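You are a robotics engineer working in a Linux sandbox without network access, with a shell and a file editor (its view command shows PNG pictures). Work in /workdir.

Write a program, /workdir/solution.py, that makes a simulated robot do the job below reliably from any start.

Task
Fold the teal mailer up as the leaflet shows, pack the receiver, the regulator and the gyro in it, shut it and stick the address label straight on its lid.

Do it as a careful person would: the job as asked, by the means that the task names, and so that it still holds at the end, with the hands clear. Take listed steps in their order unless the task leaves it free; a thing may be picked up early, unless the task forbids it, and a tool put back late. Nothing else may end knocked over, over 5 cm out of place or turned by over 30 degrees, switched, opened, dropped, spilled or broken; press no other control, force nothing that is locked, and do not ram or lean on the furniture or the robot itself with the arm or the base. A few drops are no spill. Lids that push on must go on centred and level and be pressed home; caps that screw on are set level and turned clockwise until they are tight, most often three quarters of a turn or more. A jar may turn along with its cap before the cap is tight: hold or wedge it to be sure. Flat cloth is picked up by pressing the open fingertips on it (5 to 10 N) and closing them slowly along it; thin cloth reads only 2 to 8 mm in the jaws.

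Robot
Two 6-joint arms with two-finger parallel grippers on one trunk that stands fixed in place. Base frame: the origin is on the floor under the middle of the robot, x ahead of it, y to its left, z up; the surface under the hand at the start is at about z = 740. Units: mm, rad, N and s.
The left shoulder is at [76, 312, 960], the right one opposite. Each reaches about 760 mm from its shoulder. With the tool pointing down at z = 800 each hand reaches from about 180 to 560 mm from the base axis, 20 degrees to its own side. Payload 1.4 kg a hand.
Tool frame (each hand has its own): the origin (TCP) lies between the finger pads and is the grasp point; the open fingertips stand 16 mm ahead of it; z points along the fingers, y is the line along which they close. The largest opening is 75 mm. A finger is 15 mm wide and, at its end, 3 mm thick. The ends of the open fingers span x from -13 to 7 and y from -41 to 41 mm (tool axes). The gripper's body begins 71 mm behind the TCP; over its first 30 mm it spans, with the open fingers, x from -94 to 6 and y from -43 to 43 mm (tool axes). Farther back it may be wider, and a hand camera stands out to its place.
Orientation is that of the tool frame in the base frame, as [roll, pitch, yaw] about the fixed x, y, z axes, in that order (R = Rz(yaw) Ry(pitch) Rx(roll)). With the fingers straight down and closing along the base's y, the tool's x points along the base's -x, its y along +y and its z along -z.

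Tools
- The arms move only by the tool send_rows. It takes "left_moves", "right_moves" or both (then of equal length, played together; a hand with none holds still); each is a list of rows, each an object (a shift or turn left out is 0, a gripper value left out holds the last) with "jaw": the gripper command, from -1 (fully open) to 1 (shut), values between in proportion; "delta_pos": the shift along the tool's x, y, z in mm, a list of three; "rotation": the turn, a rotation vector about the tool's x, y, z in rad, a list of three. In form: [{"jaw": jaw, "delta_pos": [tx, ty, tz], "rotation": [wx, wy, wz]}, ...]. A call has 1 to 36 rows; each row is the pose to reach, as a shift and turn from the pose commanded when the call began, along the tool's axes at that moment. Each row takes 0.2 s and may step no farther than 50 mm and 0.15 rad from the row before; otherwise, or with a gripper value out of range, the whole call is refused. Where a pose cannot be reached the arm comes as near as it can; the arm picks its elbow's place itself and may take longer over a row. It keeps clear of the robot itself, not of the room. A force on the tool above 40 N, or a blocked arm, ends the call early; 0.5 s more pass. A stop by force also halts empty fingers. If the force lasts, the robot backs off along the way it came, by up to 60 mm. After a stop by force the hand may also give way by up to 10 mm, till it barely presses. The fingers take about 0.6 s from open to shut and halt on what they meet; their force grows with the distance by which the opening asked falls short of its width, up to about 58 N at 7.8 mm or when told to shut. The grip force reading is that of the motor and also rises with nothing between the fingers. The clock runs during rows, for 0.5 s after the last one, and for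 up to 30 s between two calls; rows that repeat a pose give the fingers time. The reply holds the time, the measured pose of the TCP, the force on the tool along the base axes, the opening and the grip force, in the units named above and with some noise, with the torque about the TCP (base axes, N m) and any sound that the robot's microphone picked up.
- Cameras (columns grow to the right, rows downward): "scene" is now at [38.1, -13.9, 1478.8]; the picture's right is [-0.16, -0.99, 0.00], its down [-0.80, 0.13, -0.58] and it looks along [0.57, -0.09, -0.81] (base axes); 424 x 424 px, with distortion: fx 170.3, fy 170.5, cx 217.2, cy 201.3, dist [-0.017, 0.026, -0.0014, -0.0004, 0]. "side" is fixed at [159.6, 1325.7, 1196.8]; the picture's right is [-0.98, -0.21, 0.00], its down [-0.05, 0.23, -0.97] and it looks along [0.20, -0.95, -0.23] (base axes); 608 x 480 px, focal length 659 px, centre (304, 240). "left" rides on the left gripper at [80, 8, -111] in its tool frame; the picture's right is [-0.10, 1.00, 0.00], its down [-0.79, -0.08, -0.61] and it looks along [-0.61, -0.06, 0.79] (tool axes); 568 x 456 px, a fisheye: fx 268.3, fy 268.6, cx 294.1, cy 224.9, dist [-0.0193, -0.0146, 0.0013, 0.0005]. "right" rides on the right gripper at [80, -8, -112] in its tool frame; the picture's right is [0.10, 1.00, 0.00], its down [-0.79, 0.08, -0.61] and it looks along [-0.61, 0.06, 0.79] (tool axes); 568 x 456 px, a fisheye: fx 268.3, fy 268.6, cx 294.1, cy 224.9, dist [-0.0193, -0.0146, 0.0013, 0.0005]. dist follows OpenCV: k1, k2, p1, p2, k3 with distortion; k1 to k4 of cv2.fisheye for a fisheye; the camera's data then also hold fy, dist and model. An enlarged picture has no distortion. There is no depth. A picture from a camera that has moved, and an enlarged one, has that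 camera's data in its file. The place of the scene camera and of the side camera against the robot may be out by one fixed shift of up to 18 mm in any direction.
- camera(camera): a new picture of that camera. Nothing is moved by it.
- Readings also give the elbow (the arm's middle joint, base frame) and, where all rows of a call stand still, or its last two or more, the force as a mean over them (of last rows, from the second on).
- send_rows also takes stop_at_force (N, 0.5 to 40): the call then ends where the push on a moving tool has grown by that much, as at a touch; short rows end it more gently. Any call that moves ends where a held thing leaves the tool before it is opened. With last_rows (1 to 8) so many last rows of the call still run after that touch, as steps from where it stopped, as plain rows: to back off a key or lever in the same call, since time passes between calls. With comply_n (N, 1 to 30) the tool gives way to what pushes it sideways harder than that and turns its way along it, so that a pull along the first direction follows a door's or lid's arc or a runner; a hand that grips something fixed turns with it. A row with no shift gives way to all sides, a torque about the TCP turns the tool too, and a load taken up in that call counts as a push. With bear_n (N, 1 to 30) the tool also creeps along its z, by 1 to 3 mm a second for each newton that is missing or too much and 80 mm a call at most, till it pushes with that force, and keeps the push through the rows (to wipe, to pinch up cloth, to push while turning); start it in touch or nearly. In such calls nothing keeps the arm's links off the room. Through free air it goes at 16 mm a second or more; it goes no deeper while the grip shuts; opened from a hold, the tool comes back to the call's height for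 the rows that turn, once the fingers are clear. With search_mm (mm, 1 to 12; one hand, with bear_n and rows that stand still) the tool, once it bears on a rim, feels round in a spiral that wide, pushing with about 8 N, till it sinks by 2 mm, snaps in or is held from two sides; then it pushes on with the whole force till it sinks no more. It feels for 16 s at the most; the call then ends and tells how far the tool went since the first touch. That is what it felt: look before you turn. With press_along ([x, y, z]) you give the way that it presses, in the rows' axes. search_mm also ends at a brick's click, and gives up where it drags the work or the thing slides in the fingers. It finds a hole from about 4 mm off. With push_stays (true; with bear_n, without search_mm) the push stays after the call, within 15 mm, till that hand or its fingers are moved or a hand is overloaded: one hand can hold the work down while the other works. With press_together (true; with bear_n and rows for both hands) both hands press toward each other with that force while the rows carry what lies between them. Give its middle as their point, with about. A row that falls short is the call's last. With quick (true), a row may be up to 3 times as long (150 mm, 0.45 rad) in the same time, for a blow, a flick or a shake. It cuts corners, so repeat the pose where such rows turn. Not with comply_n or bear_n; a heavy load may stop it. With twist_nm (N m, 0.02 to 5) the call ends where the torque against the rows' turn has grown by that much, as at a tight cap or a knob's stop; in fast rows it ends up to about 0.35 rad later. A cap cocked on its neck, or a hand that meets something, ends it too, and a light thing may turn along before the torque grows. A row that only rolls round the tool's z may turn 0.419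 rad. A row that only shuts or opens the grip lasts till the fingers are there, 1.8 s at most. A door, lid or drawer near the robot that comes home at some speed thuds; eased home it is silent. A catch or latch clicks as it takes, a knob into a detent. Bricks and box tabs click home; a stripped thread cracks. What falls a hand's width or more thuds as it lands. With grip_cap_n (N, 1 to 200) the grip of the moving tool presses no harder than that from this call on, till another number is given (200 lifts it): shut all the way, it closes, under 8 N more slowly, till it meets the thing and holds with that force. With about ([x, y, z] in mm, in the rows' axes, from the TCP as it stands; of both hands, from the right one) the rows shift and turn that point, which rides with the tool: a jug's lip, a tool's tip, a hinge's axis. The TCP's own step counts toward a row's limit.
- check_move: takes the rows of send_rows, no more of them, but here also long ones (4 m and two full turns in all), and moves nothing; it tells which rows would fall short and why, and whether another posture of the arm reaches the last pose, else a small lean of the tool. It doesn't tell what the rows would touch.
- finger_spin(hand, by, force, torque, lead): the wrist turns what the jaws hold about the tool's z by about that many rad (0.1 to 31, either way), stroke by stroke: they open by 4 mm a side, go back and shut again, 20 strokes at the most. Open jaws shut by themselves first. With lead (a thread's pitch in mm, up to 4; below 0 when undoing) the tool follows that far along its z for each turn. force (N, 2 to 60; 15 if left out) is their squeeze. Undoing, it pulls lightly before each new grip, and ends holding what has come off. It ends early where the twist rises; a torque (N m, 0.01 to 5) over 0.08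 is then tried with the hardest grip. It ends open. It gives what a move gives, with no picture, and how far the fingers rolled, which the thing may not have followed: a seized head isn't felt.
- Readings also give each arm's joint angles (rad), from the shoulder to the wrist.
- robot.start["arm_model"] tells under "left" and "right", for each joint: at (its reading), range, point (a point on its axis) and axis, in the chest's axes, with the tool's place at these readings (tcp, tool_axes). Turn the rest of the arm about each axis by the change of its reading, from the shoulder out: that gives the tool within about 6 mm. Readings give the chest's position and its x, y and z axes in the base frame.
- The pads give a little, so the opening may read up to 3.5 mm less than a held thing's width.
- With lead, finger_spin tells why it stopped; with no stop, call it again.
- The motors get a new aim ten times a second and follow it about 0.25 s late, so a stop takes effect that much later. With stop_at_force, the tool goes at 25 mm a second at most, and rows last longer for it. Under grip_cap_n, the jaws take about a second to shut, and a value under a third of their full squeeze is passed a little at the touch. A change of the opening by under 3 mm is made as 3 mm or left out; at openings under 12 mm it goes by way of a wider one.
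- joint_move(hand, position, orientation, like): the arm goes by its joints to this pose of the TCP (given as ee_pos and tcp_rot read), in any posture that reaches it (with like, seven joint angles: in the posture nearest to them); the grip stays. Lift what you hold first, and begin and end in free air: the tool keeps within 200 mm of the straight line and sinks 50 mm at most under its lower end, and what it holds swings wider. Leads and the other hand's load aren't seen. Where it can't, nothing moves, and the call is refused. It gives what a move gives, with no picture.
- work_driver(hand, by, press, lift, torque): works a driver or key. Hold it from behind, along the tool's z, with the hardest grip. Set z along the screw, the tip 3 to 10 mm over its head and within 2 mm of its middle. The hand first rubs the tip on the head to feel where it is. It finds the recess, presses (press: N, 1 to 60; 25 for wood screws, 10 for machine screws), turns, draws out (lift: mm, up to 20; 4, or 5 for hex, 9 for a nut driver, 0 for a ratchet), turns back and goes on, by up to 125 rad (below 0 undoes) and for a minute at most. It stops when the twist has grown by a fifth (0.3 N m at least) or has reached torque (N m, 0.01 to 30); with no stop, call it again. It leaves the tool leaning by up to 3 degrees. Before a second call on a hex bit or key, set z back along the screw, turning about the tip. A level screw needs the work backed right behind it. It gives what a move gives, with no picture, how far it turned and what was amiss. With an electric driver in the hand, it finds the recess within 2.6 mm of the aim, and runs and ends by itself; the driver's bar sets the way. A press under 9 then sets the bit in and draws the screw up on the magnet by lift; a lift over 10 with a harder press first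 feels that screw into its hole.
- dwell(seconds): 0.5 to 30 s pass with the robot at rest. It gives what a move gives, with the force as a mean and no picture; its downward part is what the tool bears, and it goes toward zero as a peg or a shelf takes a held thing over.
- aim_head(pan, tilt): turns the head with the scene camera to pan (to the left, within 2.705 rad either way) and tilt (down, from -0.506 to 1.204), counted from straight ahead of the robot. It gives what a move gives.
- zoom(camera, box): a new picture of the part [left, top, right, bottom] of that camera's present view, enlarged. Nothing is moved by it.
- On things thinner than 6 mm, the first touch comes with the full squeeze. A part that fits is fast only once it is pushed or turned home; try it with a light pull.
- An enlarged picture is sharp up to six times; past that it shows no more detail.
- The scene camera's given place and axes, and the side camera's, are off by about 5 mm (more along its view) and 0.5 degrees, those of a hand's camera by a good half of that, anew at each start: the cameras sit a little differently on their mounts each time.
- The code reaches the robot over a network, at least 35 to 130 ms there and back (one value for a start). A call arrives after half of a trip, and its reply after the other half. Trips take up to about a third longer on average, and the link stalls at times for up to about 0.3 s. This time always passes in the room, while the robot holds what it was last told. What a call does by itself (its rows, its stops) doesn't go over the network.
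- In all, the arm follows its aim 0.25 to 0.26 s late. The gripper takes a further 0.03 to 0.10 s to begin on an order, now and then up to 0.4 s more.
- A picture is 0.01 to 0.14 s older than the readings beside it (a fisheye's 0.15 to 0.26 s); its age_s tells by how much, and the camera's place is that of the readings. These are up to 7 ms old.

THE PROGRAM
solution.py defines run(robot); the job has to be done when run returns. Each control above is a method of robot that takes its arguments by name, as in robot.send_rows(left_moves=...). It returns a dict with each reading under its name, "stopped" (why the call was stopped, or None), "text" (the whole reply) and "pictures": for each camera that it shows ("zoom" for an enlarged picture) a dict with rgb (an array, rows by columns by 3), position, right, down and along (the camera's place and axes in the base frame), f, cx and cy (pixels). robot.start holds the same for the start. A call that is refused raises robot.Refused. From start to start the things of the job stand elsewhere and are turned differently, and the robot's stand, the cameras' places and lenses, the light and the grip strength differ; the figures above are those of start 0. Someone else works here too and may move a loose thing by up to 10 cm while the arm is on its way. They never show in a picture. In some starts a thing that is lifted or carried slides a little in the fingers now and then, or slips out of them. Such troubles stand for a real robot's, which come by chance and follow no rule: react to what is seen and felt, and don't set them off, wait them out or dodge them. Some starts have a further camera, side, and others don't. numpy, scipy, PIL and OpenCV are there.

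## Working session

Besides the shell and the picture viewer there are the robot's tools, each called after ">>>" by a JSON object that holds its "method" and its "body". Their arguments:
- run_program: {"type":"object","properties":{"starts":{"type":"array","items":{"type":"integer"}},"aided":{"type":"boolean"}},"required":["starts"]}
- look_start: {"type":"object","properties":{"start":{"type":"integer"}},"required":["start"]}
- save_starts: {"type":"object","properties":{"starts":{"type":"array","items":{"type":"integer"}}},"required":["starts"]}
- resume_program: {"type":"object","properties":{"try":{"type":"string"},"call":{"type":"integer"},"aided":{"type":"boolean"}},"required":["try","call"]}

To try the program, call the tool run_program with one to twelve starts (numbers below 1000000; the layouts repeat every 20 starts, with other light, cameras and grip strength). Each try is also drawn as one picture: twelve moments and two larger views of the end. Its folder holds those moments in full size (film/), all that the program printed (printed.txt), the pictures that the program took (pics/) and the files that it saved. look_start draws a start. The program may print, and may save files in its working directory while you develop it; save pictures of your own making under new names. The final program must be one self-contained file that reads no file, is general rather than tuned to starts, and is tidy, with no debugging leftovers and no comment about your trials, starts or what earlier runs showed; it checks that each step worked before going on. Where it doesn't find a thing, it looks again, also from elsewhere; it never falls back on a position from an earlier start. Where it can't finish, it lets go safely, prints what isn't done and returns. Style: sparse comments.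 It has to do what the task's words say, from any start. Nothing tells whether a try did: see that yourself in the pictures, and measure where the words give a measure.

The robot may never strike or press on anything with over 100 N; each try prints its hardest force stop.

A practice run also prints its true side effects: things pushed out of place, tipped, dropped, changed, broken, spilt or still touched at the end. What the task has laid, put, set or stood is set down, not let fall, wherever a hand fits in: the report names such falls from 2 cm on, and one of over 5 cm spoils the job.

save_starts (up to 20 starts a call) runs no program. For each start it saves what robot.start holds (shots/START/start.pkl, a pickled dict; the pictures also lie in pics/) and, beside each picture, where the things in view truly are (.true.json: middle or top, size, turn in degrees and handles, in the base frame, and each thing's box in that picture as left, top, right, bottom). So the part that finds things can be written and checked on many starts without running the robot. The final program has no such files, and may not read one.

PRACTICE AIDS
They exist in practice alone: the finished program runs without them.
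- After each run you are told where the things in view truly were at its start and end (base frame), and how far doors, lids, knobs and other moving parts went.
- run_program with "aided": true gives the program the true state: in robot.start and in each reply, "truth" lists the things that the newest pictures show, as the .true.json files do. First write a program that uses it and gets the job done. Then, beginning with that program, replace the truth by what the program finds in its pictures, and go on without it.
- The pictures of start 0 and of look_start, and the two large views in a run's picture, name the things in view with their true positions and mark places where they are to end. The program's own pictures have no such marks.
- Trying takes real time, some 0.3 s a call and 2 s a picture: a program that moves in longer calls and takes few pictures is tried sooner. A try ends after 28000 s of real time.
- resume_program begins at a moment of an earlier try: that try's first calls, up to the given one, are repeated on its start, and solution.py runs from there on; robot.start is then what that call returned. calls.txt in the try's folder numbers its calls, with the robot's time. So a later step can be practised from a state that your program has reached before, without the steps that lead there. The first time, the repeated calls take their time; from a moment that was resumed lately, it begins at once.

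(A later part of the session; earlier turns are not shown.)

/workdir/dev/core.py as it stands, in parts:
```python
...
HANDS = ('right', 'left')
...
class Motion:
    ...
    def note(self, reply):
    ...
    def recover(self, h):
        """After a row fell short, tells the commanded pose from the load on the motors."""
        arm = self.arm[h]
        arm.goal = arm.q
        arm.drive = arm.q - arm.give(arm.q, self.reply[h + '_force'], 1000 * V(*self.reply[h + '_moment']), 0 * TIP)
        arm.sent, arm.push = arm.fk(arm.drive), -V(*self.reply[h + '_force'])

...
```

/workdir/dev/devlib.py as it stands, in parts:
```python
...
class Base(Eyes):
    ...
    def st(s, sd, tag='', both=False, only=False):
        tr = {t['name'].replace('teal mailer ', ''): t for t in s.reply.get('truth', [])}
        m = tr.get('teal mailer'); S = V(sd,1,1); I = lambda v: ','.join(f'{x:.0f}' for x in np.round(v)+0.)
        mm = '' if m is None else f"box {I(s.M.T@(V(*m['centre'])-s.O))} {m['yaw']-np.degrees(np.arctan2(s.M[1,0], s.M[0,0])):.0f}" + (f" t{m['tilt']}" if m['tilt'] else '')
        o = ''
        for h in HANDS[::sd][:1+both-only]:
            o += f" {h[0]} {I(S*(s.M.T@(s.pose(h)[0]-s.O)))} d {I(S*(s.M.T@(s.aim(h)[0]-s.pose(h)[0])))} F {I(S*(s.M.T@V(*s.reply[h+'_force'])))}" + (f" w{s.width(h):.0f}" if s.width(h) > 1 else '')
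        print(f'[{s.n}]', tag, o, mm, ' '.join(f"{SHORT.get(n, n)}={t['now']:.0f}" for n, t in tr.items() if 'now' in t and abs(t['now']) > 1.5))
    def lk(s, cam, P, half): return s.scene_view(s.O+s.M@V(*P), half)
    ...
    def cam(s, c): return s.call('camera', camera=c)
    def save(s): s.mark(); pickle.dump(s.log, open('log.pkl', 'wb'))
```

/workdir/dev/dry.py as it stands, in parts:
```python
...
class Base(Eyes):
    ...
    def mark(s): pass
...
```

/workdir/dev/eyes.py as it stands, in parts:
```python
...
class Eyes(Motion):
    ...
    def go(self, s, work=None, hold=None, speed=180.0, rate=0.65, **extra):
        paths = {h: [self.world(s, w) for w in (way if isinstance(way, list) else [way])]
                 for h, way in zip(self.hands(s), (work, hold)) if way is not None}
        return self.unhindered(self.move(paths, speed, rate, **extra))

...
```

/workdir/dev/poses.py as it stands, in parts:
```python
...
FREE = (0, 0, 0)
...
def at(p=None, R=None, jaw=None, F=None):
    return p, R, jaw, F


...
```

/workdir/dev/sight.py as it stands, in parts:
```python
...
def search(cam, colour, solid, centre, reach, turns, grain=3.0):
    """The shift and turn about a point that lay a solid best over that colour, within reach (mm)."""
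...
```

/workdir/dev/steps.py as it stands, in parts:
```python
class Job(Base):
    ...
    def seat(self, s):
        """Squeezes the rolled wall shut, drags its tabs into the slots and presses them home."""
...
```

```bash
cd /workdir && for s in 136 137; do sed -n '/STAGE 4/,/STAGE 5/p' runs/119_start$s/out.txt | cut -c1-200 | sed -E 's/ (Lfe|Lbe|Lo|Lt|Li|Lw|Rw|T)=[-0-9]+//g' | grep -v -E 'half|locate|free' ; done; sed -n 140,200p runs/118_start136/calls.txt | awk '{printf "%s:%s:%s  ", $1,$2,$4}'
```

```text
STAGE 4
[151] holds  r 231,-39,169 d -1,0,1 F -1,-2,0 l -58,-64,34 d 2,6,4 F 1,1,16 w2 box 8,-2,2 -2 t1 F=88 B=88
[153] shifted  r 312,-38,170 d -1,-1,0 F -1,-2,-1 l -59,-65,33 d 3,6,5 F 0,-2,14 w2 box 8,-1,2 -2 t1 F=88 B=88
[157] back  r 58,47,33 d 0,-3,1 F 0,-1,0 box 8,2,2 -1 t1 Rbe=172 F=88 B=88
[161] front  r 63,-41,27 d -1,10,5 F 2,-1,2 box 8,2,2 -1 t1 Rfe=170 F=88 Rbe=100
MARK 162
[164] under  r 218,-6,5 d -1,2,3 F 0,0,0 l -58,-62,70 d 2,4,1 F 0,1,-2 w2 box 5,-2,35 -2 t1 F=88 B=88
[165] down  r 212,-4,10 d 1,0,-1 F 1,1,-2 l -60,-66,33 d 4,8,5 F -2,-1,15 w2 box 6,-2,2 -1 Ri=4 Rt=4 F=88 Ro=8 B=88
[170] raised  r 83,-2,93 d 1,-2,-2 F 3,-2,2 l -58,-62,33 d 4,8,5 F 0,0,16 w2 box 6,3,2 -1 Ri=8 Rt=11 F=88 Ro=91 Rfe=99
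[171] open  r 119,-2,87 d 5,-4,-6 F 0,1,0 w66 box 6,4,2 -1 Ri=4 Rt=10 F=88 Ro=89 Rfe=99
[172] rolling  r 96,-7,77 d 9,0,-3 F 2,-1,3 w66 box 6,4,2 -1 Rt=37 Ri=12 Ro=91 Rfe=99 F=88 Rbe=100
[173] rolling  r 91,-7,55 d 2,1,5 F 1,1,3 w66 box 6,3,2 -1 Rt=96 Ro=90 Rfe=99 Ri=11 Rbe=100 F=88
[174] rolling  r 96,-6,30 d 0,0,3 F 0,1,2 w66 box 6,3,2 -1 Ro=90 Rfe=93 Rt=99 Ri=51 Rbe=94 F=88
[177] shut  r 82,-4,25 d 8,-6,-5 F 3,-3,5 w20 box 6,3,1 -1 Ri=72 Ro=89 Rfe=89 Rt=92 Rbe=89 F=88
[178] shut  r 87,-4,25 d 3,-6,-5 F -2,-1,4 w9 box 6,4,2 -1 t1 Ri=108 Ro=90 Rfe=90 Rt=72 Rbe=90 F=88
[180]  ! heard: click, click
[180] slid  r 88,-5,19 d 2,-5,-6 F 0,-1,18 w10 box 6,4,1 -1 Ri=100 Ro=90 Rfe=90 Rt=80 Rbe=90 F=88
[183] let go  r 85,-8,78 d 1,0,0 F 1,-1,0 box 6,4,2 -1 t1 Rt=82 Ri=98 Ro=90 Rfe=90 F=89 Rbe=90
[184] pressed  r 88,-10,64 d -2,4,2 F -1,-1,24 box 6,4,1 -1 Rt=87 Ri=93 Ro=90 Rfe=90 F=88 Rbe=90
[185] let go  r 82,-6,79 d 0,-2,-1 F -1,1,-2 box 6,4,2 -1 t1 Rt=87 Ri=92 Ro=90 Rfe=90 F=89 Rbe=90
[186] pressed  r 85,-8,64 d -3,2,2 F -1,-1,23 box 6,4,1 -1 Rt=94 Ri=86 Ro=90 Rfe=90 Rbe=90 F=88
[190] shifted  r 128,-44,171 d 0,-3,-1 F 0,-1,-1 l -59,-63,34 d 3,5,4 F 0,1,17 w2 box 5,0,3 -1 t2 F=89 B=89 Rt=93
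clock 428.9
MARK 193
MARK 193
STAGE 4
[156] holds  r 231,-37,169 d -1,-3,1 F -1,-1,0 l -60,-60,34 d 4,2,4 F 1,-1,19 w2 box -2,-9,2 -0 F=88 B=88
[158] shifted  r 350,-32,170 d -1,-3,0 F -1,-2,-1 l -60,-61,34 d 4,3,4 F -1,-1,16 w2 box -3,-8,2 0 F=88 B=88
[162] back  r 55,48,31 d 3,-4,3 F 1,-1,1 box -2,-6,2 -0 Rbe=172 F=88 B=88
[166] front  r 61,-39,25 d 0,8,6 F 2,0,2 box -2,-6,2 -0 t1 Rfe=171 F=88 Rbe=100
MARK 167
[169] under  r 216,-5,4 d 1,1,4 F 1,1,-2 l -58,-61,70 d 2,3,1 F 0,0,-2 w2 box -5,-10,35 -0 F=88 B=88
[170] down  r 209,-3,10 d 2,-1,-1 F 2,0,-2 l -62,-65,34 d 6,6,4 F -3,-1,16 w2 box -6,-11,2 1 Ri=5 Rt=5 F=88 Ro=9 B=88
[175] raised  r 83,-2,93 d 1,-2,-2 F 4,-2,1 l -59,-58,34 d 6,6,4 F 0,0,17 w2 box -3,-5,2 1 Ri=10 Rt=13 F=88 Ro=91 Rfe=99
[176] open  r 116,-1,88 d 8,-6,-6 F -1,1,1 w66 box -3,-5,2 1 Ri=5 Rt=15 F=88 Ro=89 Rfe=99
[177] rolling  r 94,-4,77 d 11,-2,-2 F 2,0,2 w66 box -3,-5,2 1 Rt=39 Ri=12 Ro=91 Rfe=99 F=88 Rbe=100
[178] rolling  r 90,-6,54 d 3,-1,6 F 1,0,3 w66 box -3,-5,2 1 Rt=96 Ro=89 Rfe=99 Ri=11 Rbe=100 F=88
[179] rolling  r 94,-7,29 d 1,0,4 F -1,0,3 w66 box -3,-5,2 1 Rfe=94 Ro=90 Rt=99 Ri=47 Rbe=94 F=88
[182] shut  r 84,-3,24 d 6,-7,-4 F 3,-4,8 w18 box -3,-4,1 1 Ri=85 Ro=89 Rfe=89 Rt=83 Rbe=89 F=88
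[183] shut  r 89,-3,24 d 1,-7,-4 F -2,0,4 w9 box -2,-4,2 -0 t1 Ri=111 Ro=90 Rfe=90 Rt=69 Rbe=90 F=88
[185]  ! heard: click, click
[185] slid  r 90,-4,14 d 0,-6,-1 F 0,0,15 w10 box -2,-4,1 -0 Ro=90 Ri=99 Rfe=90 Rt=81 Rbe=90 F=88
[188] let go  r 85,-7,76 d 1,-1,2 F 2,-2,0 box -2,-4,2 -0 t1 Rt=82 Ri=98 Rfe=90 Ro=90 F=89 Rbe=90
[189] pressed  r 88,-11,63 d -2,5,3 F 0,0,22 box -2,-4,1 -0 Rt=94 Rfe=90 Ri=86 Ro=90 F=88 Rbe=90
[190] let go  r 83,-8,78 d -1,0,0 F -1,0,-2 box -2,-4,2 -0 t1 Rt=93 Ri=86 Ro=90 Rfe=90 F=89 Rbe=90
[191] pressed  r 86,-10,62 d -4,4,4 F 0,-1,24 box -2,-4,1 -0 Rt=94 Ri=86 Ro=90 Rfe=90 F=88 Rbe=90
[195] shifted  r 122,-45,172 d 0,-2,-2 F 0,0,0 l -60,-61,34 d 4,3,4 F -1,-1,17 w2 box -4,-7,2 1 t1 F=89 B=89 Rt=93
clock 432.6
MARK 198
MARK 198
140:301.6:send_rows  141:305.6:send_rows  142:308.5:send_rows  143:310.1:send_rows  144:313.6:send_rows  145:316.0:send_rows  146:316.0:zoom  147:318.5:send_rows  148:318.5:zoom  149:320.0:send_rows  150:323.9:send_rows  151:326.1:send_rows  152:329.6:send_rows  153:329.6:zoom  154:332.3:send_rows  155:337.3:send_rows  156:341.8:dwell  157:345.2:send_rows  158:349.6:send_rows  159:353.3:send_rows  160:357.9:dwell  161:360.3:send_rows  162:365.0:send_rows  163:366.2:send_rows  164:369.4:send_rows  165:370.5:send_rows  166:371.5:send_rows  167:372.4:send_rows  168:373.4:send_rows  169:375.9:send_rows  170:377.1:send_rows  171:378.8:send_rows  172:380.6:send_rows  173:382.8:send_rows  174:383.8:send_rows  175:384.8:send_rows  176:386.3:send_rows  177:388.1:send_rows  178:390.0:send_rows  179:391.3:send_rows  180:394.4:send_rows  181:397.8:send_rows  182:400.0:send_rows  183:401.7:send_rows  184:403.3:send_rows  185:404.7:send_rows  186:406.1:send_rows  187:407.4:send_rows  188:408.6:send_rows  189:409.9:send_rows  190:412.0:send_rows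  191:412.8:send_rows  192:415.9:send_rows  193:419.3:send_rows  194:421.4:send_rows  195:423.2:send_rows  196:424.8:send_rows  197:426.1:send_rows  198:427.5:send_rows  199:428.8:send_rows  200:430.1:send_rows  
```

```bash
cd /workdir && cat > dev/r1.py <<'EOF'
def run(robot):
    import sys
    out, sys.stdout = sys.stdout, open('out.txt', 'w', buffering=1)
    b = Job(robot)
    try:
        b.note(robot.start)
        for h in HANDS: b.recover(h)
        b.lk('scene', (60, 0, 30), 150); b.st(1, 'start', True); b.cam('right')
        b.clicks = 0
        b.mark()
        b.seat(1)
        b.st(1, 'seated')
        b.go(1, [at(F=FREE), at((100, -40, 160)), at((250, -30, 160))])
        b.lk('scene', (60, 0, 30), 150); b.st(1, 'end', True)
    except Exception as e:
        import traceback; traceback.print_exc(file=sys.stdout); print(repr(e), file=out)
    b.save(); sys.stdout.close(); sys.stdout = out
EOF
./mk dev/r1.py 119 162 136; grep -h -E '^\[[0-9]+\] (back|front) ' runs/11[2479]_*/out.txt | awk '{split($6,d,","); n=sqrt(d[1]^2+d[2]^2+d[3]^2); k=$2" "$3; a[k]=a[k]" "int(n)} END{for(k in a) print k, a[k]}'
```

```text
front r  10 10 9 9 10 9 11 10 8 8 9 10 10 8 11 10 10 9 10 8 9 11 8 9 9 10 10 7 10 8 10 10 9 10 9 10 11 10 10 11 9 9 9
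back r  3 4 6 4 3 3 3 3 4 1 4 2 3 5 1 5 1 5 3 2 3 1 4 5 4 5 2 3 2 4 4 1 1 3 3 4 3 5 5 3 2 4 3
front l  13 11 12 10 11 8 11 10 11 12 11 9 11 9 7 10 12 11 9 10 10 10 11 10 12 10 11 10 9 10 9 10 12 10 10 10 10 10 14 12 11 11 9 10
back l  5 8 6 10 10 11 10 12 9 7 6 8 8 9 10 8 6 8 9 10 7 8 12 6 9 7 6 11 8 9 10 7 6 8 11 7 8 8 40 12 6 11 9 10
```

>>> {"method": "resume_program", "body": {"try": "118_start136", "call": 173, "aided": true}}

```text
start 136: the program ran to its end; ended at 415 s after 17 calls; force stops 0; side effects: ml box front is still touched; picture: runs/120_start136/film.png
truly, at the start (base frame, mm): teal mailer middle [277.0, -100.0, 741.0], turned -113.0 degrees; receiver middle [254.0, 297.0, 752.0], turned 0.0 degrees; teal mailer inside top [280.0, -101.0, 743.0], turned -113.0 degrees; regulator middle [258.0, 222.0, 753.0], turned 7.0 degrees; gyro middle [250.0, 372.0, 752.0], turned 9.0 degrees; address label middle [306.0, -448.0, 815.0], turned -115.0 degrees; teal mailer back wall middle [358.0, -135.0, 741.0], turned to -0.0 degrees (shut 90.0, open 0.0); teal mailer left back ear middle [402.0, -29.0, 741.0], turned to 0.0 degrees (shut 90.0, open 0.0); teal mailer left outer wall middle [326.0, 15.0, 741.0], turned to -0.0 degrees (shut 90.0, open 0.0); teal mailer front wall middle [196.0, -65.0, 741.0], turned to 0.0 degrees (shut 90.0, open 0.0); teal mailer right back ear middle [311.0, -240.0, 741.0], turned to 0.0 degrees (shut 90.0, open 0.0); teal mailer right outer wall middle [227.0, -215.0, 741.0], turned to -0.0 degrees (shut 90.0, open 0.0); teal mailer lid middle [437.0, -169.0, 741.0], turned to -0.0 degrees (shut 90.0, open 0.0); teal mailer left wall top middle [340.0, 47.0, 741.0], turned to 0.0 degrees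 (shut 90.0, open 0.0); teal mailer left front ear middle [243.0, 40.0, 741.0], turned to -0.0 degrees (shut 90.0, open 0.0); teal mailer left lid wing middle [479.0, -73.0, 741.0], turned to 0.0 degrees (shut 90.0, open 0.0)
truly, at the end (base frame, mm): teal mailer middle [387.0, -5.0, 742.0], turned -91.0 degrees; receiver middle [254.0, 297.0, 752.0], turned 0.0 degrees; teal mailer inside top [391.0, -5.0, 744.0], turned -91.0 degrees; regulator middle [258.0, 222.0, 753.0], turned 7.0 degrees; gyro middle [250.0, 372.0, 752.0], turned 9.0 degrees; address label middle [306.0, -448.0, 815.0], turned -115.0 degrees; teal mailer left front ear middle [356.0, 86.0, 772.0], turned to 89.5 degrees (shut 90.0, open 0.0); teal mailer left wall top middle [388.0, 86.0, 805.0], turned to 93.5 degrees (shut 90.0, open 0.0); teal mailer left inner wall middle [388.0, 82.0, 774.0], turned to 85.9 degrees (shut 90.0, open 0.0); teal mailer left outer wall middle [388.0, 89.0, 774.0], turned to 89.6 degrees (shut 90.0, open 0.0); teal mailer front wall middle [330.0, -4.0, 773.0], turned to 88.9 degrees (shut 90.0, open 0.0); teal mailer left back ear middle [420.0, 85.0, 773.0], turned to 89.5 degrees (shut 90.0, open 0.0); teal mailer back wall middle [444.0, -5.0, 774.0], turned to 89.4 degrees (shut 90.0, open 0.0); teal mailer left lid wing middle [444.0, 100.0, 861.0], turned to 0.0 degrees (shut 90.0, open 0.0); teal mailer lid middle [443.0, -5.0, 861.0], turned to 0.6 degrees (shut 90.0, open 0.0); teal mailer right front ear middle [354.0, -94.0, 772.0], turned to 89.9 degrees (shut 90.0, open 0.0)
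truly, parts that move: teal mailer back wall turns from 90 (shut) to 0 (open) degrees: -0 at the start, -0 to 148.8 on the way, 89.4 at the end; teal mailer left back ear turns from 90 (shut) to 0 (open) degrees: 0 at the start, -12.2 to 150.6 on the way, 89.5 at the end; teal mailer left outer wall turns from 90 (shut) to 0 (open) degrees: -0 at the start, -0.1 to 90.6 on the way, 89.6 at the end; teal mailer front wall turns from 90 (shut) to 0 (open) degrees: 0 at the start, 0 to 137.2 on the way, 88.9 at the end; teal mailer right back ear turns from 90 (shut) to 0 (open) degrees: 0 at the start, -29.4 to 171.7 on the way, 90 at the end; teal mailer right outer wall turns from 90 (shut) to 0 (open) degrees: -0 at the start, -0 to 90.6 on the way, 89.6 at the end; teal mailer lid turns from 90 (shut) to 0 (open) degrees: -0 at the start, -0.1 to 13.4 on the way, 0.6 at the end; teal mailer left wall top turns from 90 (shut) to 0 (open) degrees: 0 at the start, -0.3 to 98.2 on the way, 93.5 at the end
```

```bash
cd /workdir; cat runs/120_start136/out.txt | cut -c1-200 | sed -E 's/ (Lfe|Lbe|Lo|Lt|Li|Lw|Rw|T)=[-0-9]+//g'; ls -la --time-style=full-iso runs/120_start136 | head -20; tail -20 runs/120_start136/calls.txt | awk '{printf "%s:%s:%s  ", $1,$2,$4}'; ls runs/120_start136/pics
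```

```text
[163] start  r 94,-12,29 d 0,0,0 F -1,0,3 w66 l -60,-66,33 d 0,0,0 F 1,-1,17 w2 box 6,-2,2 -1 Ro=89 Rfe=90 Rt=98 Ri=50 Rbe=90 F=88
MARK 164
[167] shut  r 80,-10,21 d 10,0,-1 F 5,-2,7 w18 box 6,-2,1 -1 Ri=86 Ro=89 Rfe=89 Rt=82 Rbe=89 F=88
[168] shut  r 86,-9,21 d 4,-1,-1 F -2,0,3 w9 box 6,-2,2 -1 t1 Ri=109 Ro=90 Rfe=90 Rt=72 Rbe=90 F=88
[170]  ! heard: click, click
[170] slid  r 87,-10,16 d 3,0,-3 F 0,-2,19 w10 box 6,-2,1 -1 Ro=90 Ri=99 Rfe=90 Rt=82 Rbe=90 F=88
[173] let go  r 85,-11,75 d 1,3,3 F 1,0,1 box 6,-2,2 -1 t1 Rt=82 Ri=97 Ro=90 Rfe=90 F=89 Rbe=90
[174] pressed  r 89,-15,61 d -3,9,5 F 1,-1,25 box 6,-2,1 -1 Rt=82 Ri=97 Ro=90 Rfe=90 F=88 Rbe=90
[175] let go  r 82,-12,74 d 0,4,4 F 1,0,-1 box 6,-2,2 -1 t1 Rt=82 Ri=97 Ro=90 Rfe=90 F=89 Rbe=90
[176] pressed  r 86,-15,62 d -4,9,4 F -1,-1,25 box 6,-2,1 -1 Rt=93 Ri=87 Ro=90 Rfe=90 F=88 Rbe=90
[177] seated  r 92,-21,93 d 0,1,2 F -2,1,1 box 6,-2,2 -1 Rt=92 F=89 Rfe=90 Ro=90 Ri=87
[179] end  r 249,-25,160 d 1,-5,0 F 0,2,0 l -60,-66,34 d 0,0,0 F 0,1,15 w2 box 6,-2,2 -1 t1 F=89 B=89 Rfe=90
MARK 179
total 3644
drwxr-xr-x   4 agent agent    4096 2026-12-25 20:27:07.280516341 +0000 .
drwxr-xr-x 236 agent agent   12288 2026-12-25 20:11:22.112476475 +0000 ..
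-rw-r--r--   1 agent agent    3806 1970-01-01 00:00:00.000000000 +0000 calls.txt
drwxr-xr-x   2 agent agent    4096 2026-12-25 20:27:07.264516340 +0000 film
-rw-r--r--   1 agent agent 1025426 1970-01-01 00:00:00.000000000 +0000 film.png
-rw-r--r--   1 agent agent 1945466 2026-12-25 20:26:21.450709541 +0000 log.pkl
-rw-r--r--   1 agent agent    1315 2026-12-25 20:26:21.449926110 +0000 out.txt
drwxr-xr-x   2 agent agent    4096 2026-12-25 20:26:21.376133058 +0000 pics
-rw-r--r--   1 agent agent       0 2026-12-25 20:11:22.743237576 +0000 printed.txt
-rw-r--r--   1 agent agent  337056 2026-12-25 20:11:22.124476476 +0000 solution.py
-rw-r--r--   1 agent agent  189800 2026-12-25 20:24:33.329278606 +0000 state164.pkl
-rw-r--r--   1 agent agent  189756 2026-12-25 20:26:21.449926110 +0000 state179.pkl
171:378.8:send_rows  172:380.6:send_rows  173:382.8:send_rows  174:382.8:zoom  175:382.9:camera  176:383.9:send_rows  177:384.9:send_rows  178:386.8:send_rows  179:389.0:send_rows  180:390.3:send_rows  181:393.4:send_rows  182:396.8:send_rows  183:398.4:send_rows  184:399.3:send_rows  185:403.3:send_rows  186:406.2:send_rows  187:410.2:send_rows  188:413.2:send_rows  189:415.3:send_rows  190:415.4:zoom  211_zoom.json
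211_zoom.png
212_right.json
212_right.png
228_zoom.json
228_zoom.png
```

```bash
cd /workdir && for s in 80 92; do sed -n '/STAGE 3/,/STAGE 4/p' runs/114_start$s/out.txt | cut -c1-200 | sed -E 's/ (Rfe|Rbe|Ro|Rt|Ri|Lw|Rw|T)=[-0-9]+//g; s/ F=(87|88|89)//' | sed -n '/ open /,/let go/p' ; echo; done; sed -n 176,330p runs/118_start136/calls.txt | awk '{printf "%s:%.1f%s ", $1,$2-p,($4=="send_rows"?"":$4); p=$2}'; grep -n -E 'ASTRIDE|^PINCH|^ASIDE|SIDE *=|INNER' dev/poses.py dev/box.py | head
```

```text
[124] open  l 120,-5,86 d 4,-2,-5 F -1,1,0 w66 box -3,-10,2 1 Li=4 Lt=13 Lo=90 Lfe=99 Lbe=90
[125] rolling  l 98,-7,76 d 8,1,-1 F 2,0,2 w66 box -3,-10,1 1 Lt=41 Li=12 Lo=90 Lfe=99 Lbe=91
[126] rolling  l 94,-8,53 d -1,2,7 F 2,-1,3 w66 box -3,-10,1 1 Lt=96 Lo=89 Li=12 Lfe=99 Lbe=89
[127] rolling  l 97,-9,28 d -1,3,5 F 0,1,3 w66 box -3,-10,2 1 Lo=89 Lfe=89 Lt=98 Li=48 Lbe=89 B=87
[130] shut  l 91,-6,22 d -1,-4,-2 F -1,-1,2 w9 box -3,-9,2 0 Li=111 Lo=90 Lfe=90 Lt=69 Lbe=90 B=86
[132] slid  l 93,-7,20 d -3,-3,-7 F 1,-2,22 w9 box -3,-9,1 0 Li=110 Lo=90 Lfe=90 Lt=70 Lbe=90 B=86
[136] stood  l 57,60,179 d 1,3,4 F 0,3,0 box -3,-9,2 0 L=2 B=91
[137] free  l 199,1,169 d 1,-1,1 F 0,2,1 box -3,-9,2 0 B=87 Lt=53
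[138] above  l 134,-11,76 d -2,1,2 F 1,0,1 w40 box -3,-9,2 0 Lt=53 Li=64 Lo=51 Lfe=90 Lbe=87
[139] reroll  l 119,-9,55 d -3,-1,-2 F 4,-3,6 w40 box -3,-9,1 0 Lt=55 Li=64 Lo=52 Lfe=90 Lbe=92
[140] reroll  l 95,-8,64 d 1,-2,-4 F 2,-2,0 w40 box -3,-9,1 0 Lt=54 Li=63 Lo=73 Lfe=94 Lbe=87
[141] reroll  l 75,-9,50 d 1,-1,2 F 2,-2,0 w40 box -3,-9,1 0 Lt=57 Li=66 Lo=90 Lfe=95 Lbe=90 B=87
[142] reroll  l 79,-15,16 d -3,5,8 F 1,0,2 w40 box -3,-9,1 0 Lfe=89 Li=83 Lo=88 Lt=69 Lbe=89 B=87
[145] shut  l 92,-9,19 d -2,-1,1 F -4,1,1 w9 box -4,-9,2 0 Lfe=90 Lo=90 Li=112 Lt=68 Lbe=90 B=86
[147]  ! heard: click, click
[147] slid  l 94,-11,7 d -4,1,6 F -1,1,11 w10 box -4,-9,1 0 Lfe=90 Lo=90 Li=100 Lt=81 Lbe=90 B=87
[150] let go  l 87,-9,76 d -1,1,2 F 1,-2,1 box -4,-9,2 0 Lt=81 Li=98 Lo=90 Lfe=90 Lbe=90

[131] open  l 120,-3,86 d 4,-4,-5 F -1,2,0 w66 box -6,-12,2 2 Li=5 Lt=12 Lo=90 Lfe=99 Lbe=90
[132] rolling  l 94,-7,76 d 11,1,-1 F 2,-1,2 w66 box -6,-12,1 2 Lt=43 Li=12 Lo=90 Lfe=99 Lbe=94
[133] rolling  l 92,-8,53 d 1,1,6 F 1,0,2 w66 box -6,-12,1 2 Lt=95 Li=11 Lo=88 Lfe=99 Lbe=89
[134] rolling  l 95,-9,28 d 1,2,5 F -1,0,3 w66 box -6,-12,1 2 Lo=89 Lfe=89 Lt=98 Li=45 Lbe=89 B=86
[137] shut  l 91,-5,22 d -1,-5,-2 F 0,1,3 w9 box -6,-12,2 1 Li=111 Lo=90 Lfe=90 Lt=69 Lbe=90 B=86
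[139] slid  l 93,-6,21 d -3,-4,-8 F 1,-2,22 w9 box -6,-12,1 1 Li=110 Lo=90 Lfe=90 Lt=70 Lbe=90 B=86
[143] stood  l 57,57,181 d 1,6,3 F 0,3,0 box -7,-12,2 1 B=92
[144] free  l 200,3,170 d 0,-3,0 F 0,2,0 box -7,-12,2 1 B=87 Lt=54
[145] above  l 133,-10,77 d -1,0,1 F 1,-1,0 w40 box -7,-12,2 1 Lt=54 Li=62 Lo=51 Lfe=89 Lbe=87
[146] reroll  l 117,-8,55 d -1,-2,-2 F 3,-2,5 w40 box -7,-12,1 1 Lt=56 Li=63 Lo=52 Lfe=89 Lbe=90
[147] reroll  l 94,-7,64 d 2,-3,-4 F 1,-2,0 w40 box -7,-12,1 1 Lt=54 Li=63 Lo=74 Lfe=99 Lbe=88
[148] reroll  l 75,-9,50 d 1,-1,2 F 3,-2,2 w40 box -7,-12,1 1 Lt=57 Li=64 Lo=90 Lfe=99 Lbe=90 B=87
[149] reroll  l 78,-14,17 d -2,4,7 F -1,1,1 w40 box -7,-12,1 1 Lfe=89 Li=81 Lo=88 Lt=69 Lbe=89 B=87
[152] shut  l 94,-7,21 d -4,-3,-1 F -2,2,-1 w9 box -8,-10,1 2 Li=111 Lo=90 Lfe=90 Lt=69 Lbe=90 B=86
[154]  ! heard: click, click
[154] slid  l 95,-10,7 d -5,0,6 F -1,0,12 w9 box -8,-10,1 2 Lo=90 Li=98 Lfe=90 Lt=82 Lbe=90 B=87
[157] let go  l 85,-6,78 d 1,-2,0 F 1,-2,0 box -9,-10,2 2 Lt=82 Li=97 Lo=90 Lfe=90 Lbe=90

176:386.3 177:1.8 178:1.9 179:1.3 180:3.1 181:3.4 182:2.2 183:1.7 184:1.6 185:1.4 186:1.4 187:1.3 188:1.2 189:1.3 190:2.1 191:0.8 192:3.1 193:3.4 194:2.1 195:1.8 196:1.6 197:1.3 198:1.4 199:1.3 200:1.3 201:0.9 202:6.6 203:6.5 204:6.4 205:2.0 206:0.7 207:3.2 208:3.3 209:2.2 210:2.1 211:1.6 212:2.1 213:1.2 214:2.8 215:0.0zoom 216:2.7 217:0.0zoom 218:1.5 219:3.8 220:2.2 221:2.5 222:0.1zoom 223:2.2 224:1.6 225:1.3 226:1.4 227:1.4 228:1.1 229:0.8 230:1.9 231:0.8 232:3.1 233:3.4 234:2.3 235:1.8 236:1.5 237:1.4 238:1.4 239:1.3 240:1.2 241:0.9 242:2.0 243:1.3 244:3.1 245:3.4 246:2.1 247:1.8 248:1.6 249:1.3 250:1.4 251:1.3 252:1.2 253:1.0 254:1.9 255:1.3 256:3.1 257:3.4 258:2.2 259:2.2 260:1.5 261:2.2 262:1.3 263:3.0 264:0.0zoom 265:2.7 266:0.0zoom 267:1.5 268:3.9 269:2.1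 270:2.6 271:0.0zoom 272:2.3 273:1.5 274:1.4 275:1.3 276:1.5 277:1.1 278:0.8 279:1.9 280:1.3 281:3.2 282:3.5 283:2.2 284:1.9 285:1.6 286:1.3 287:1.4 288:1.3 289:1.2 290:1.3 291:2.0 292:1.3 293:3.1 294:3.4 295:2.1 296:1.8 297:1.6 298:1.3 299:1.4 300:1.3 301:1.2 302:0.9 303:2.0 304:1.3 305:3.1 306:3.4 307:2.1 308:2.2 309:1.5 310:2.2 311:1.3 312:3.2 dev/poses.py:43:ASIDE = V(230, -40, 170), lean(-0.3, 0.2, -60)
dev/poses.py:44:BESIDE = V(195, -5, 100), lean(-1.6, 0.3, -105)
dev/poses.py:45:ASTRIDE, DAB = lean(-0.05, 0.58, -90), lean(0.6, -0.1, 180)
dev/poses.py:46:PINCH = V(-56, -58.3, 38), lean(0.75, 0.05, 180)
dev/box.py:5:FRONT, SIDE, EAR, LID, TUCK, WING, TOP, INNER = 56.5, 93.2, 90.0, 119.1, 228.4, 83.0, 156.3, 163.05
dev/box.py:27:                ('top', 'outer' + tag, TOP, [(TOP, -53.3), (INNER, -53.3), (INNER, 53.3), (TOP, 53.3)]),
dev/box.py:28:                ('inner', 'top' + tag, INNER, [(INNER, -53.3), (224, -50.7), (224, 50.7), (INNER, 53.3)])):
```

```bash
cd /workdir && python3 - <<'EOF'
import glob,re
rows=[]
for f in sorted(glob.glob('runs/1[01]*_start*/out.txt')):
    L=open(f).read().split('\n')
    seq=[]
    for i,l in enumerate(L):
        if re.match(r'\[\d+\] slid ',l):
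            click=L[i-1].count('click')
            j=i-1; n=0
            while j>i-9 and not ' rolling ' in L[j] and not ' reroll ' in L[j]:
                if re.match(r'\[\d+\] shut ',L[j]):
                    n+=1
                    if n==1: last=L[j]
                j-=1
            h=l.split()[2]; S='R' if h=='r' else 'L'
            g=lambda l,k:(re.search(' '+k+r'=(-?\d+)',l) or [0,'?'])[1]
            f1=lambda l:' '.join(l.split()[3:9])
            rows.append((click,f[5:-8],h,n,f1(last),g(last,S+'t'),g(last,S+'i'),'|',f1(l),g(l,S+'t'),g(l,S+'i')))
print(len(rows), sum(r[0]==2 for r in rows))
for r in rows:
    if r[0]!=2: print(*r)
print()
for r in rows[-30:]: print(*r)
EOF
```

```text
170 100
0 104_start1 l 1 91,-6,21 d -1,-4,-1 F -1,0,1 w2 ? ? | 93,-8,10 d -3,-2,3 F -1,0,13 w3 ? ?
0 104_start1 l 2 90,-9,20 d 0,-1,0 F 0,0,0 box ? ? | 99,-25,2 d -9,15,11 F 0,0,13 box ? ?
0 104_start1 l 1 90,-8,20 d 0,-2,0 F 1,0,0 box ? ? | 100,-25,2 d -10,15,11 F 0,0,14 box ? ?
0 104_start1 l 2 90,-8,20 d 0,-2,0 F 0,0,1 box ? ? | 101,-25,3 d -11,15,10 F 0,0,16 box ? ?
0 104_start1 l 1 91,-7,19 d -1,-3,1 F 1,-1,0 box ? ? | 99,-25,3 d -9,15,10 F 1,0,15 box ? ?
0 104_start1 l 2 91,-9,18 d -1,-1,2 F 0,0,1 box ? ? | 101,-24,2 d -11,14,11 F 0,-1,14 box ? ?
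0 104_start1 l 1 91,-8,20 d -1,-2,0 F 0,0,1 box ? ? | 99,-24,3 d -9,14,10 F 0,2,13 box ? ?
0 104_start1 l 2 91,-10,20 d -1,0,0 F 0,-1,0 box ? ? | 101,-23,3 d -11,13,10 F 0,1,12 box ? ?
0 104_start1 l 1 91,-8,21 d -1,-2,-1 F 1,-1,1 box ? ? | 100,-24,3 d -10,14,10 F 0,1,12 box ? ?
0 104_start1 l 2 92,-10,20 d -2,0,0 F -1,-1,0 box ? ? | 102,-24,3 d -12,14,10 F 1,1,13 box ? ?
0 104_start1 l 1 91,-8,21 d -1,-2,-1 F 0,0,1 box ? ? | 100,-24,3 d -10,14,10 F 1,1,11 box ? ?
0 104_start1 l 2 92,-13,18 d -2,3,2 F 2,-1,0 box ? ? | 100,-24,3 d -10,14,10 F 1,0,12 box ? ?
0 104_start1 l 1 88,-8,20 d 2,-2,0 F 1,0,0 box ? ? | 97,-24,3 d -7,14,10 F 0,1,12 box ? ?
0 104_start1 l 2 91,-12,18 d -1,2,2 F 1,0,0 box ? ? | 99,-23,3 d -9,13,10 F 0,-1,12 box ? ?
0 104_start1 l 1 91,-7,20 d -1,-3,0 F 1,-2,1 box ? ? | 100,-24,3 d -10,14,10 F 0,1,14 box ? ?
0 104_start1 l 2 90,-11,18 d 0,1,2 F 0,-1,1 box ? ? | 100,-23,2 d -10,13,11 F 0,0,14 box ? ?
0 104_start1 l 2 89,-6,23 d -6,1,1 F -1,1,3 w8 58 122 | 92,-8,11 d -2,-2,2 F -1,0,13 w10 60 119
0 104_start1 l 3 91,-10,18 d -1,0,2 F -1,0,1 box 51 108 | 98,-22,3 d -8,12,10 F 1,1,13 box 35 69
0 104_start10 l 1 90,-8,21 d 0,-2,-1 F 0,0,2 w2 ? ? | 91,-11,13 d -1,1,0 F 0,-1,16 w3 ? ?
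0 104_start10 l 2 91,-9,20 d -1,-1,0 F 0,-1,3 w2 ? ? | 92,-12,9 d -2,2,4 F -1,0,12 w3 ? ?
0 104_start10 l 1 92,-9,21 d -2,-1,-1 F -1,-1,2 w2 ? ? | 92,-12,10 d -2,2,3 F -1,1,13 w3 ? ?
0 104_start10 l 2 92,-8,21 d -2,-2,-1 F -2,-2,3 w2 ? ? | 92,-10,13 d -2,0,0 F 0,0,14 w3 ? ?
0 104_start11 r 1 90,-7,21 d 0,-3,-1 F -2,2,0 w2 ? ? | 91,-9,14 d -1,-1,-1 F 0,0,14 w3 ? ?
0 104_start11 r 2 91,-9,21 d -1,-1,-1 F -1,0,1 w2 ? ? | 92,-11,12 d -2,1,1 F 0,0,14 w3 ? ?
0 104_start13 l 1 90,-10,20 d 0,0,0 F -1,-1,2 w2 ? ? | 90,-11,15 d 0,1,-2 F -1,-1,16 w3 ? ?
0 104_start13 l 2 91,-9,20 d -1,-1,0 F -2,-1,2 w2 ? ? | 91,-11,14 d -1,1,-1 F -1,-1,17 w3 ? ?
0 104_start13 l 1 91,-7,20 d -1,-3,0 F -1,0,1 w2 ? ? | 91,-9,14 d -1,-1,-1 F 0,0,17 w3 ? ?
0 104_start13 l 2 91,-9,20 d -1,-1,0 F -2,-2,2 w2 ? ? | 91,-11,12 d -1,1,1 F 0,-1,16 w3 ? ?
0 104_start13 l 1 92,-9,19 d -2,-1,1 F -1,0,0 w2 ? ? | 91,-10,12 d -1,0,1 F 0,-1,16 w3 ? ?
0 104_start13 l 2 92,-10,20 d -2,0,0 F 0,-2,0 w2 ? ? | 91,-12,13 d -1,2,0 F 0,-2,17 w3 ? ?
0 104_start13 l 1 89,-5,24 d 1,-5,-4 F -1,0,2 w8 57 122 | 89,-7,14 d 1,-3,-1 F -1,0,14 w9 60 120
0 104_start13 l 2 90,-10,18 d 0,0,2 F -1,0,1 w2 50 116 | 90,-12,13 d 0,2,0 F -2,-1,17 w3 50 116
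0 104_start13 l 1 90,-6,23 d 0,-4,-3 F -1,-1,3 w2 32 70 | 90,-8,12 d 0,-2,1 F -1,1,13 w3 32 70
0 104_start13 l 2 91,-9,18 d -1,-1,2 F -3,-1,1 w2 30 66 | 91,-12,11 d -1,2,2 F -1,-1,16 w3 30 66
0 104_start13 l 1 91,-9,18 d -1,-1,2 F -1,-1,-1 w2 25 56 | 90,-11,12 d 0,1,1 F 1,-1,16 w3 25 56
0 104_start13 l 2 91,-11,19 d -1,1,1 F -1,-1,2 w2 25 56 | 91,-13,12 d -1,3,1 F -1,-1,16 w3 25 56
0 104_start16 l 1 90,-9,21 d 0,-1,-1 F -3,-1,0 w2 ? ? | 89,-13,15 d 1,3,-2 F -1,2,17 w3 ? ?
0 104_start16 l 2 90,-10,19 d 0,0,1 F -3,0,1 w2 ? ? | 90,-15,14 d 0,5,-1 F 0,0,17 w3 ? ?
0 104_start16 l 1 90,-8,22 d 0,-2,-2 F -2,0,0 w2 ? ? | 89,-12,15 d 1,2,-2 F 0,0,17 w3 ? ?
0 104_start16 l 2 91,-12,18 d -1,2,2 F -1,-1,0 w2 ? ? | 90,-16,13 d 0,6,0 F -1,-1,15 w3 ? ?
0 104_start16 l 1 89,-9,22 d 1,-1,-2 F -1,1,0 w2 ? ? | 89,-12,16 d 1,2,-3 F 0,0,16 w3 ? ?
0 104_start16 l 2 90,-10,20 d 0,0,0 F -1,0,0 w2 ? ? | 90,-14,14 d 0,4,-1 F 0,0,16 w3 ? ?
0 104_start16 l 1 90,-6,21 d 0,-4,-1 F -1,0,2 w2 ? ? | 89,-11,14 d 1,1,-1 F 1,0,15 w3 ? ?
0 104_start16 l 2 91,-10,18 d -1,0,2 F -1,-1,2 w2 ? ? | 90,-14,13 d 0,4,0 F -1,-1,17 w3 ? ?
0 104_start16 l 1 91,-8,21 d -1,-2,-1 F 0,0,1 w2 ? ? | 90,-12,14 d 0,2,-1 F 1,-1,18 w3 ? ?
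0 104_start16 l 2 91,-9,20 d -1,-1,0 F -2,0,2 w2 ? ? | 91,-13,13 d -1,3,0 F 0,-2,16 w3 ? ?
0 104_start16 l 1 90,-5,24 d 0,-5,-4 F -2,1,2 w9 70 110 | 90,-9,17 d 0,-1,-4 F 0,-1,17 w9 70 110
0 104_start16 l 2 91,-13,19 d -1,3,1 F -2,-1,1 w2 64 109 | 91,-17,14 d -1,7,-1 F 1,-1,16 w3 64 111
0 104_start16 l 1 89,-7,21 d 1,-3,-1 F -1,1,0 w2 29 52 | 88,-12,15 d 2,2,-2 F 0,-1,16 w3 29 52
0 104_start16 l 2 90,-13,18 d 0,3,2 F -2,-1,0 w2 29 52 | 89,-17,13 d 1,7,0 F 0,-2,16 w3 29 52
0 104_start16 l 1 89,-5,23 d 1,-5,-3 F -2,1,0 w2 29 52 | 88,-9,16 d 2,-1,-3 F 0,0,15 w3 29 52
0 104_start16 l 2 89,-12,19 d 1,2,1 F -2,-1,-1 w2 29 52 | 89,-16,13 d 1,6,0 F -1,-1,17 w3 29 52
0 104_start16 l 1 89,-6,23 d 1,-4,-3 F -2,0,2 w2 29 52 | 89,-9,16 d 1,-1,-3 F 1,-1,17 w3 29 52
0 104_start16 l 2 89,-11,18 d 1,1,2 F -3,-2,1 w2 29 52 | 89,-16,13 d 1,6,0 F -1,-2,16 w3 29 52
0 104_start18 l 1 91,-8,21 d -1,-2,-1 F -2,-1,1 w2 ? ? | 90,-12,9 d 0,2,4 F 0,2,12 w3 ? ?
0 104_start18 l 2 91,-8,21 d -1,-2,-1 F -1,-1,2 w2 ? ? | 92,-13,5 d -2,3,8 F -1,2,10 w3 ? ?
0 104_start18 r 1 89,-7,22 d 1,-3,-2 F -1,1,-1 w3 ? ? | 89,-11,10 d 1,1,3 F -1,1,11 w3 ? ?
0 104_start18 r 2 90,-11,20 d 0,1,0 F -2,-1,-1 w3 ? ? | 90,-15,8 d 0,5,5 F -2,2,11 w3 ? ?
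0 104_start19 r 3 87,-3,25 d 3,-7,-5 F -2,0,2 w10 70 109 | 88,-6,15 d 2,-4,-2 F 0,-1,14 w10 69 110
0 104_start2 l 1 92,-8,20 d -2,-2,0 F -1,0,2 w2 -2 -2 | 91,-10,15 d -1,0,-2 F 1,0,17 w3 -2 -2
0 104_start2 l 2 92,-11,18 d -2,1,2 F -1,-1,1 w2 -2 -2 | 92,-14,13 d -2,4,0 F 0,-1,18 w3 -2 -2
0 104_start6 l 1 91,-7,20 d -1,-3,0 F -1,0,0 w2 ? ? | 91,-9,12 d -1,-1,1 F 0,0,15 w3 ? ?
0 104_start6 l 2 91,-7,19 d -1,-3,1 F -2,-1,2 w3 ? ? | 91,-10,11 d -1,0,2 F 0,-1,13 w3 ? ?
0 104_start8 l 1 88,-5,24 d 2,-5,-4 F -1,0,1 w9 70 110 | 89,-8,9 d 1,-2,4 F -1,2,11 w10 75 105
0 106_start1 l 1 90,-5,24 d 0,-5,-4 F 0,-1,3 w9 59 120 | 90,-7,21 d 0,-3,-8 F -1,-1,21 w8 59 120
0 107_start1 l 1 91,-6,22 d -1,-4,-2 F -2,-1,2 w8 55 124 | 91,-9,10 d -1,-1,3 F 0,2,13 w10 56 122
0 109_start1 l 1 91,-5,23 d -1,-5,-3 F -1,-1,1 w8 54 124 | 91,-9,9 d -1,-1,4 F -1,2,11 w11 55 122
0 114_start80 l 1 91,-6,22 d -1,-4,-2 F -1,-1,2 w9 69 111 | 93,-7,20 d -3,-3,-7 F 1,-2,22 w9 70 110
0 114_start92 l 1 91,-5,22 d -1,-5,-2 F 0,1,3 w9 69 111 | 93,-6,21 d -3,-4,-8 F 1,-2,22 w9 70 110
0 114_start95 r 4 83,-5,26 d 7,-5,-6 F 0,-1,2 w10 70 109 | 85,-8,14 d 5,-2,-1 F -1,0,14 w10 69 110

2 117_start105 l 4 90,-3,24 d 0,-7,-4 F 0,1,4 w8 70 110 | 90,-8,13 d 0,-2,0 F 1,0,15 w10 80 100
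2 117_start105 r 3 87,-5,26 d 3,-5,-6 F -1,0,4 w10 70 109 | 89,-6,13 d 1,-4,0 F 0,0,14 w10 82 98
2 117_start106 l 1 90,-4,20 d 0,-6,0 F -1,-1,1 w9 71 109 | 90,-6,16 d 0,-4,-3 F 1,0,17 w9 81 99
2 117_start106 r 3 88,-5,24 d 2,-5,-4 F -2,0,3 w9 69 111 | 87,-9,18 d 3,-1,-5 F 1,-1,18 w10 81 100
2 117_start107 l 2 91,-5,25 d -1,-5,-5 F -2,-1,4 w8 70 110 | 92,-9,11 d -2,-1,2 F -1,1,13 w10 82 98
2 117_start107 r 1 88,-7,23 d 2,-3,-3 F -1,-1,2 w8 70 110 | 90,-8,11 d 0,-2,2 F -1,0,13 w10 81 99
2 117_start110 l 1 90,-5,23 d 0,-5,-3 F 0,-1,1 w9 73 107 | 92,-10,7 d -2,0,6 F -2,2,11 w9 82 98
2 117_start110 r 2 88,-5,23 d 2,-5,-3 F -1,-1,4 w9 70 110 | 89,-10,9 d 1,0,4 F -2,3,11 w10 81 100
2 117_start114 l 1 88,-6,23 d 2,-4,-3 F -1,1,2 w9 72 108 | 90,-9,14 d 0,-1,-1 F 0,0,15 w10 80 100
2 117_start114 r 1 88,-4,24 d 2,-6,-4 F -2,-1,3 w9 71 110 | 88,-8,13 d 2,-2,0 F -1,0,13 w10 81 100
2 117_start116 l 2 87,-5,25 d 3,-5,-5 F -2,0,2 w9 68 112 | 88,-10,12 d 2,0,1 F -2,1,13 w10 81 99
2 117_start116 r 2 87,-3,25 d 3,-7,-5 F -2,0,3 w9 69 111 | 89,-5,13 d 1,-5,0 F -1,0,13 w10 81 100
2 117_start117 l 2 88,-5,26 d 2,-5,-6 F -2,0,2 w9 73 107 | 89,-7,13 d 1,-3,0 F 0,0,14 w10 80 100
2 117_start117 r 2 89,-4,23 d 1,-6,-3 F -1,-1,4 w9 72 108 | 91,-6,12 d -1,-4,1 F -1,0,12 w10 80 100
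2 117_start119 l 1 89,-6,22 d 1,-4,-2 F -1,-1,1 w9 71 109 | 90,-11,8 d 0,1,5 F -2,2,11 w9 82 99
2 117_start119 r 1 86,-4,23 d 4,-6,-3 F -1,1,1 w9 79 102 | 88,-8,7 d 2,-2,6 F -2,2,11 w10 80 100
2 119_start136 l 5 89,-1,26 d 1,-9,-6 F -3,0,2 w9 70 110 | 88,-7,19 d 2,-3,-6 F 0,0,18 w10 81 99
2 119_start136 r 2 87,-4,25 d 3,-6,-5 F -2,-1,4 w9 72 108 | 88,-5,19 d 2,-5,-6 F 0,-1,18 w10 80 100
2 119_start137 l 3 89,-6,24 d 1,-4,-4 F -1,0,3 w9 71 109 | 90,-8,18 d 0,-2,-5 F 1,0,17 w10 81 100
2 119_start137 r 2 89,-3,24 d 1,-7,-4 F -2,0,4 w9 69 111 | 90,-4,14 d 0,-6,-1 F 0,0,15 w10 81 99
2 119_start157 l 1 88,-6,25 d 2,-4,-5 F -2,0,3 w9 70 110 | 90,-10,6 d 0,0,7 F -2,2,9 w10 82 99
2 119_start157 r 2 88,-5,24 d 2,-5,-4 F -2,0,2 w9 70 110 | 90,-7,14 d 0,-3,-1 F -2,0,13 w10 80 100
2 119_start176 l 4 88,-6,27 d 2,-4,-7 F -2,0,0 w9 70 110 | 88,-10,19 d 2,0,-6 F 1,-1,18 w10 80 100
2 119_start176 r 3 88,-4,24 d 2,-6,-4 F -2,0,3 w9 72 109 | 89,-5,15 d 1,-5,-2 F 1,0,16 w10 80 100
2 119_start177 l 2 88,-4,24 d 2,-6,-4 F -1,0,2 w9 71 109 | 89,-7,11 d 1,-3,2 F 0,0,14 w10 81 100
2 119_start177 r 2 88,-6,23 d 2,-4,-3 F -1,-1,2 w9 72 108 | 89,-8,11 d 1,-2,2 F 0,1,11 w10 81 100
2 119_start196 l 2 88,-6,24 d 2,-4,-4 F -3,0,1 w9 71 109 | 88,-11,14 d 2,1,-1 F -1,0,14 w10 81 99
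2 119_start196 r 2 88,-5,23 d 2,-5,-3 F -2,0,3 w9 75 106 | 89,-6,12 d 1,-4,1 F 0,0,14 w10 80 100
2 119_start197 l 3 89,-5,25 d 1,-5,-5 F -1,0,3 w9 75 106 | 90,-8,11 d 0,-2,2 F 0,0,14 w10 82 98
2 119_start197 r 3 90,-6,24 d 0,-4,-4 F -1,0,2 w9 70 111 | 92,-7,11 d -2,-3,2 F -1,0,14 w10 81 99
```

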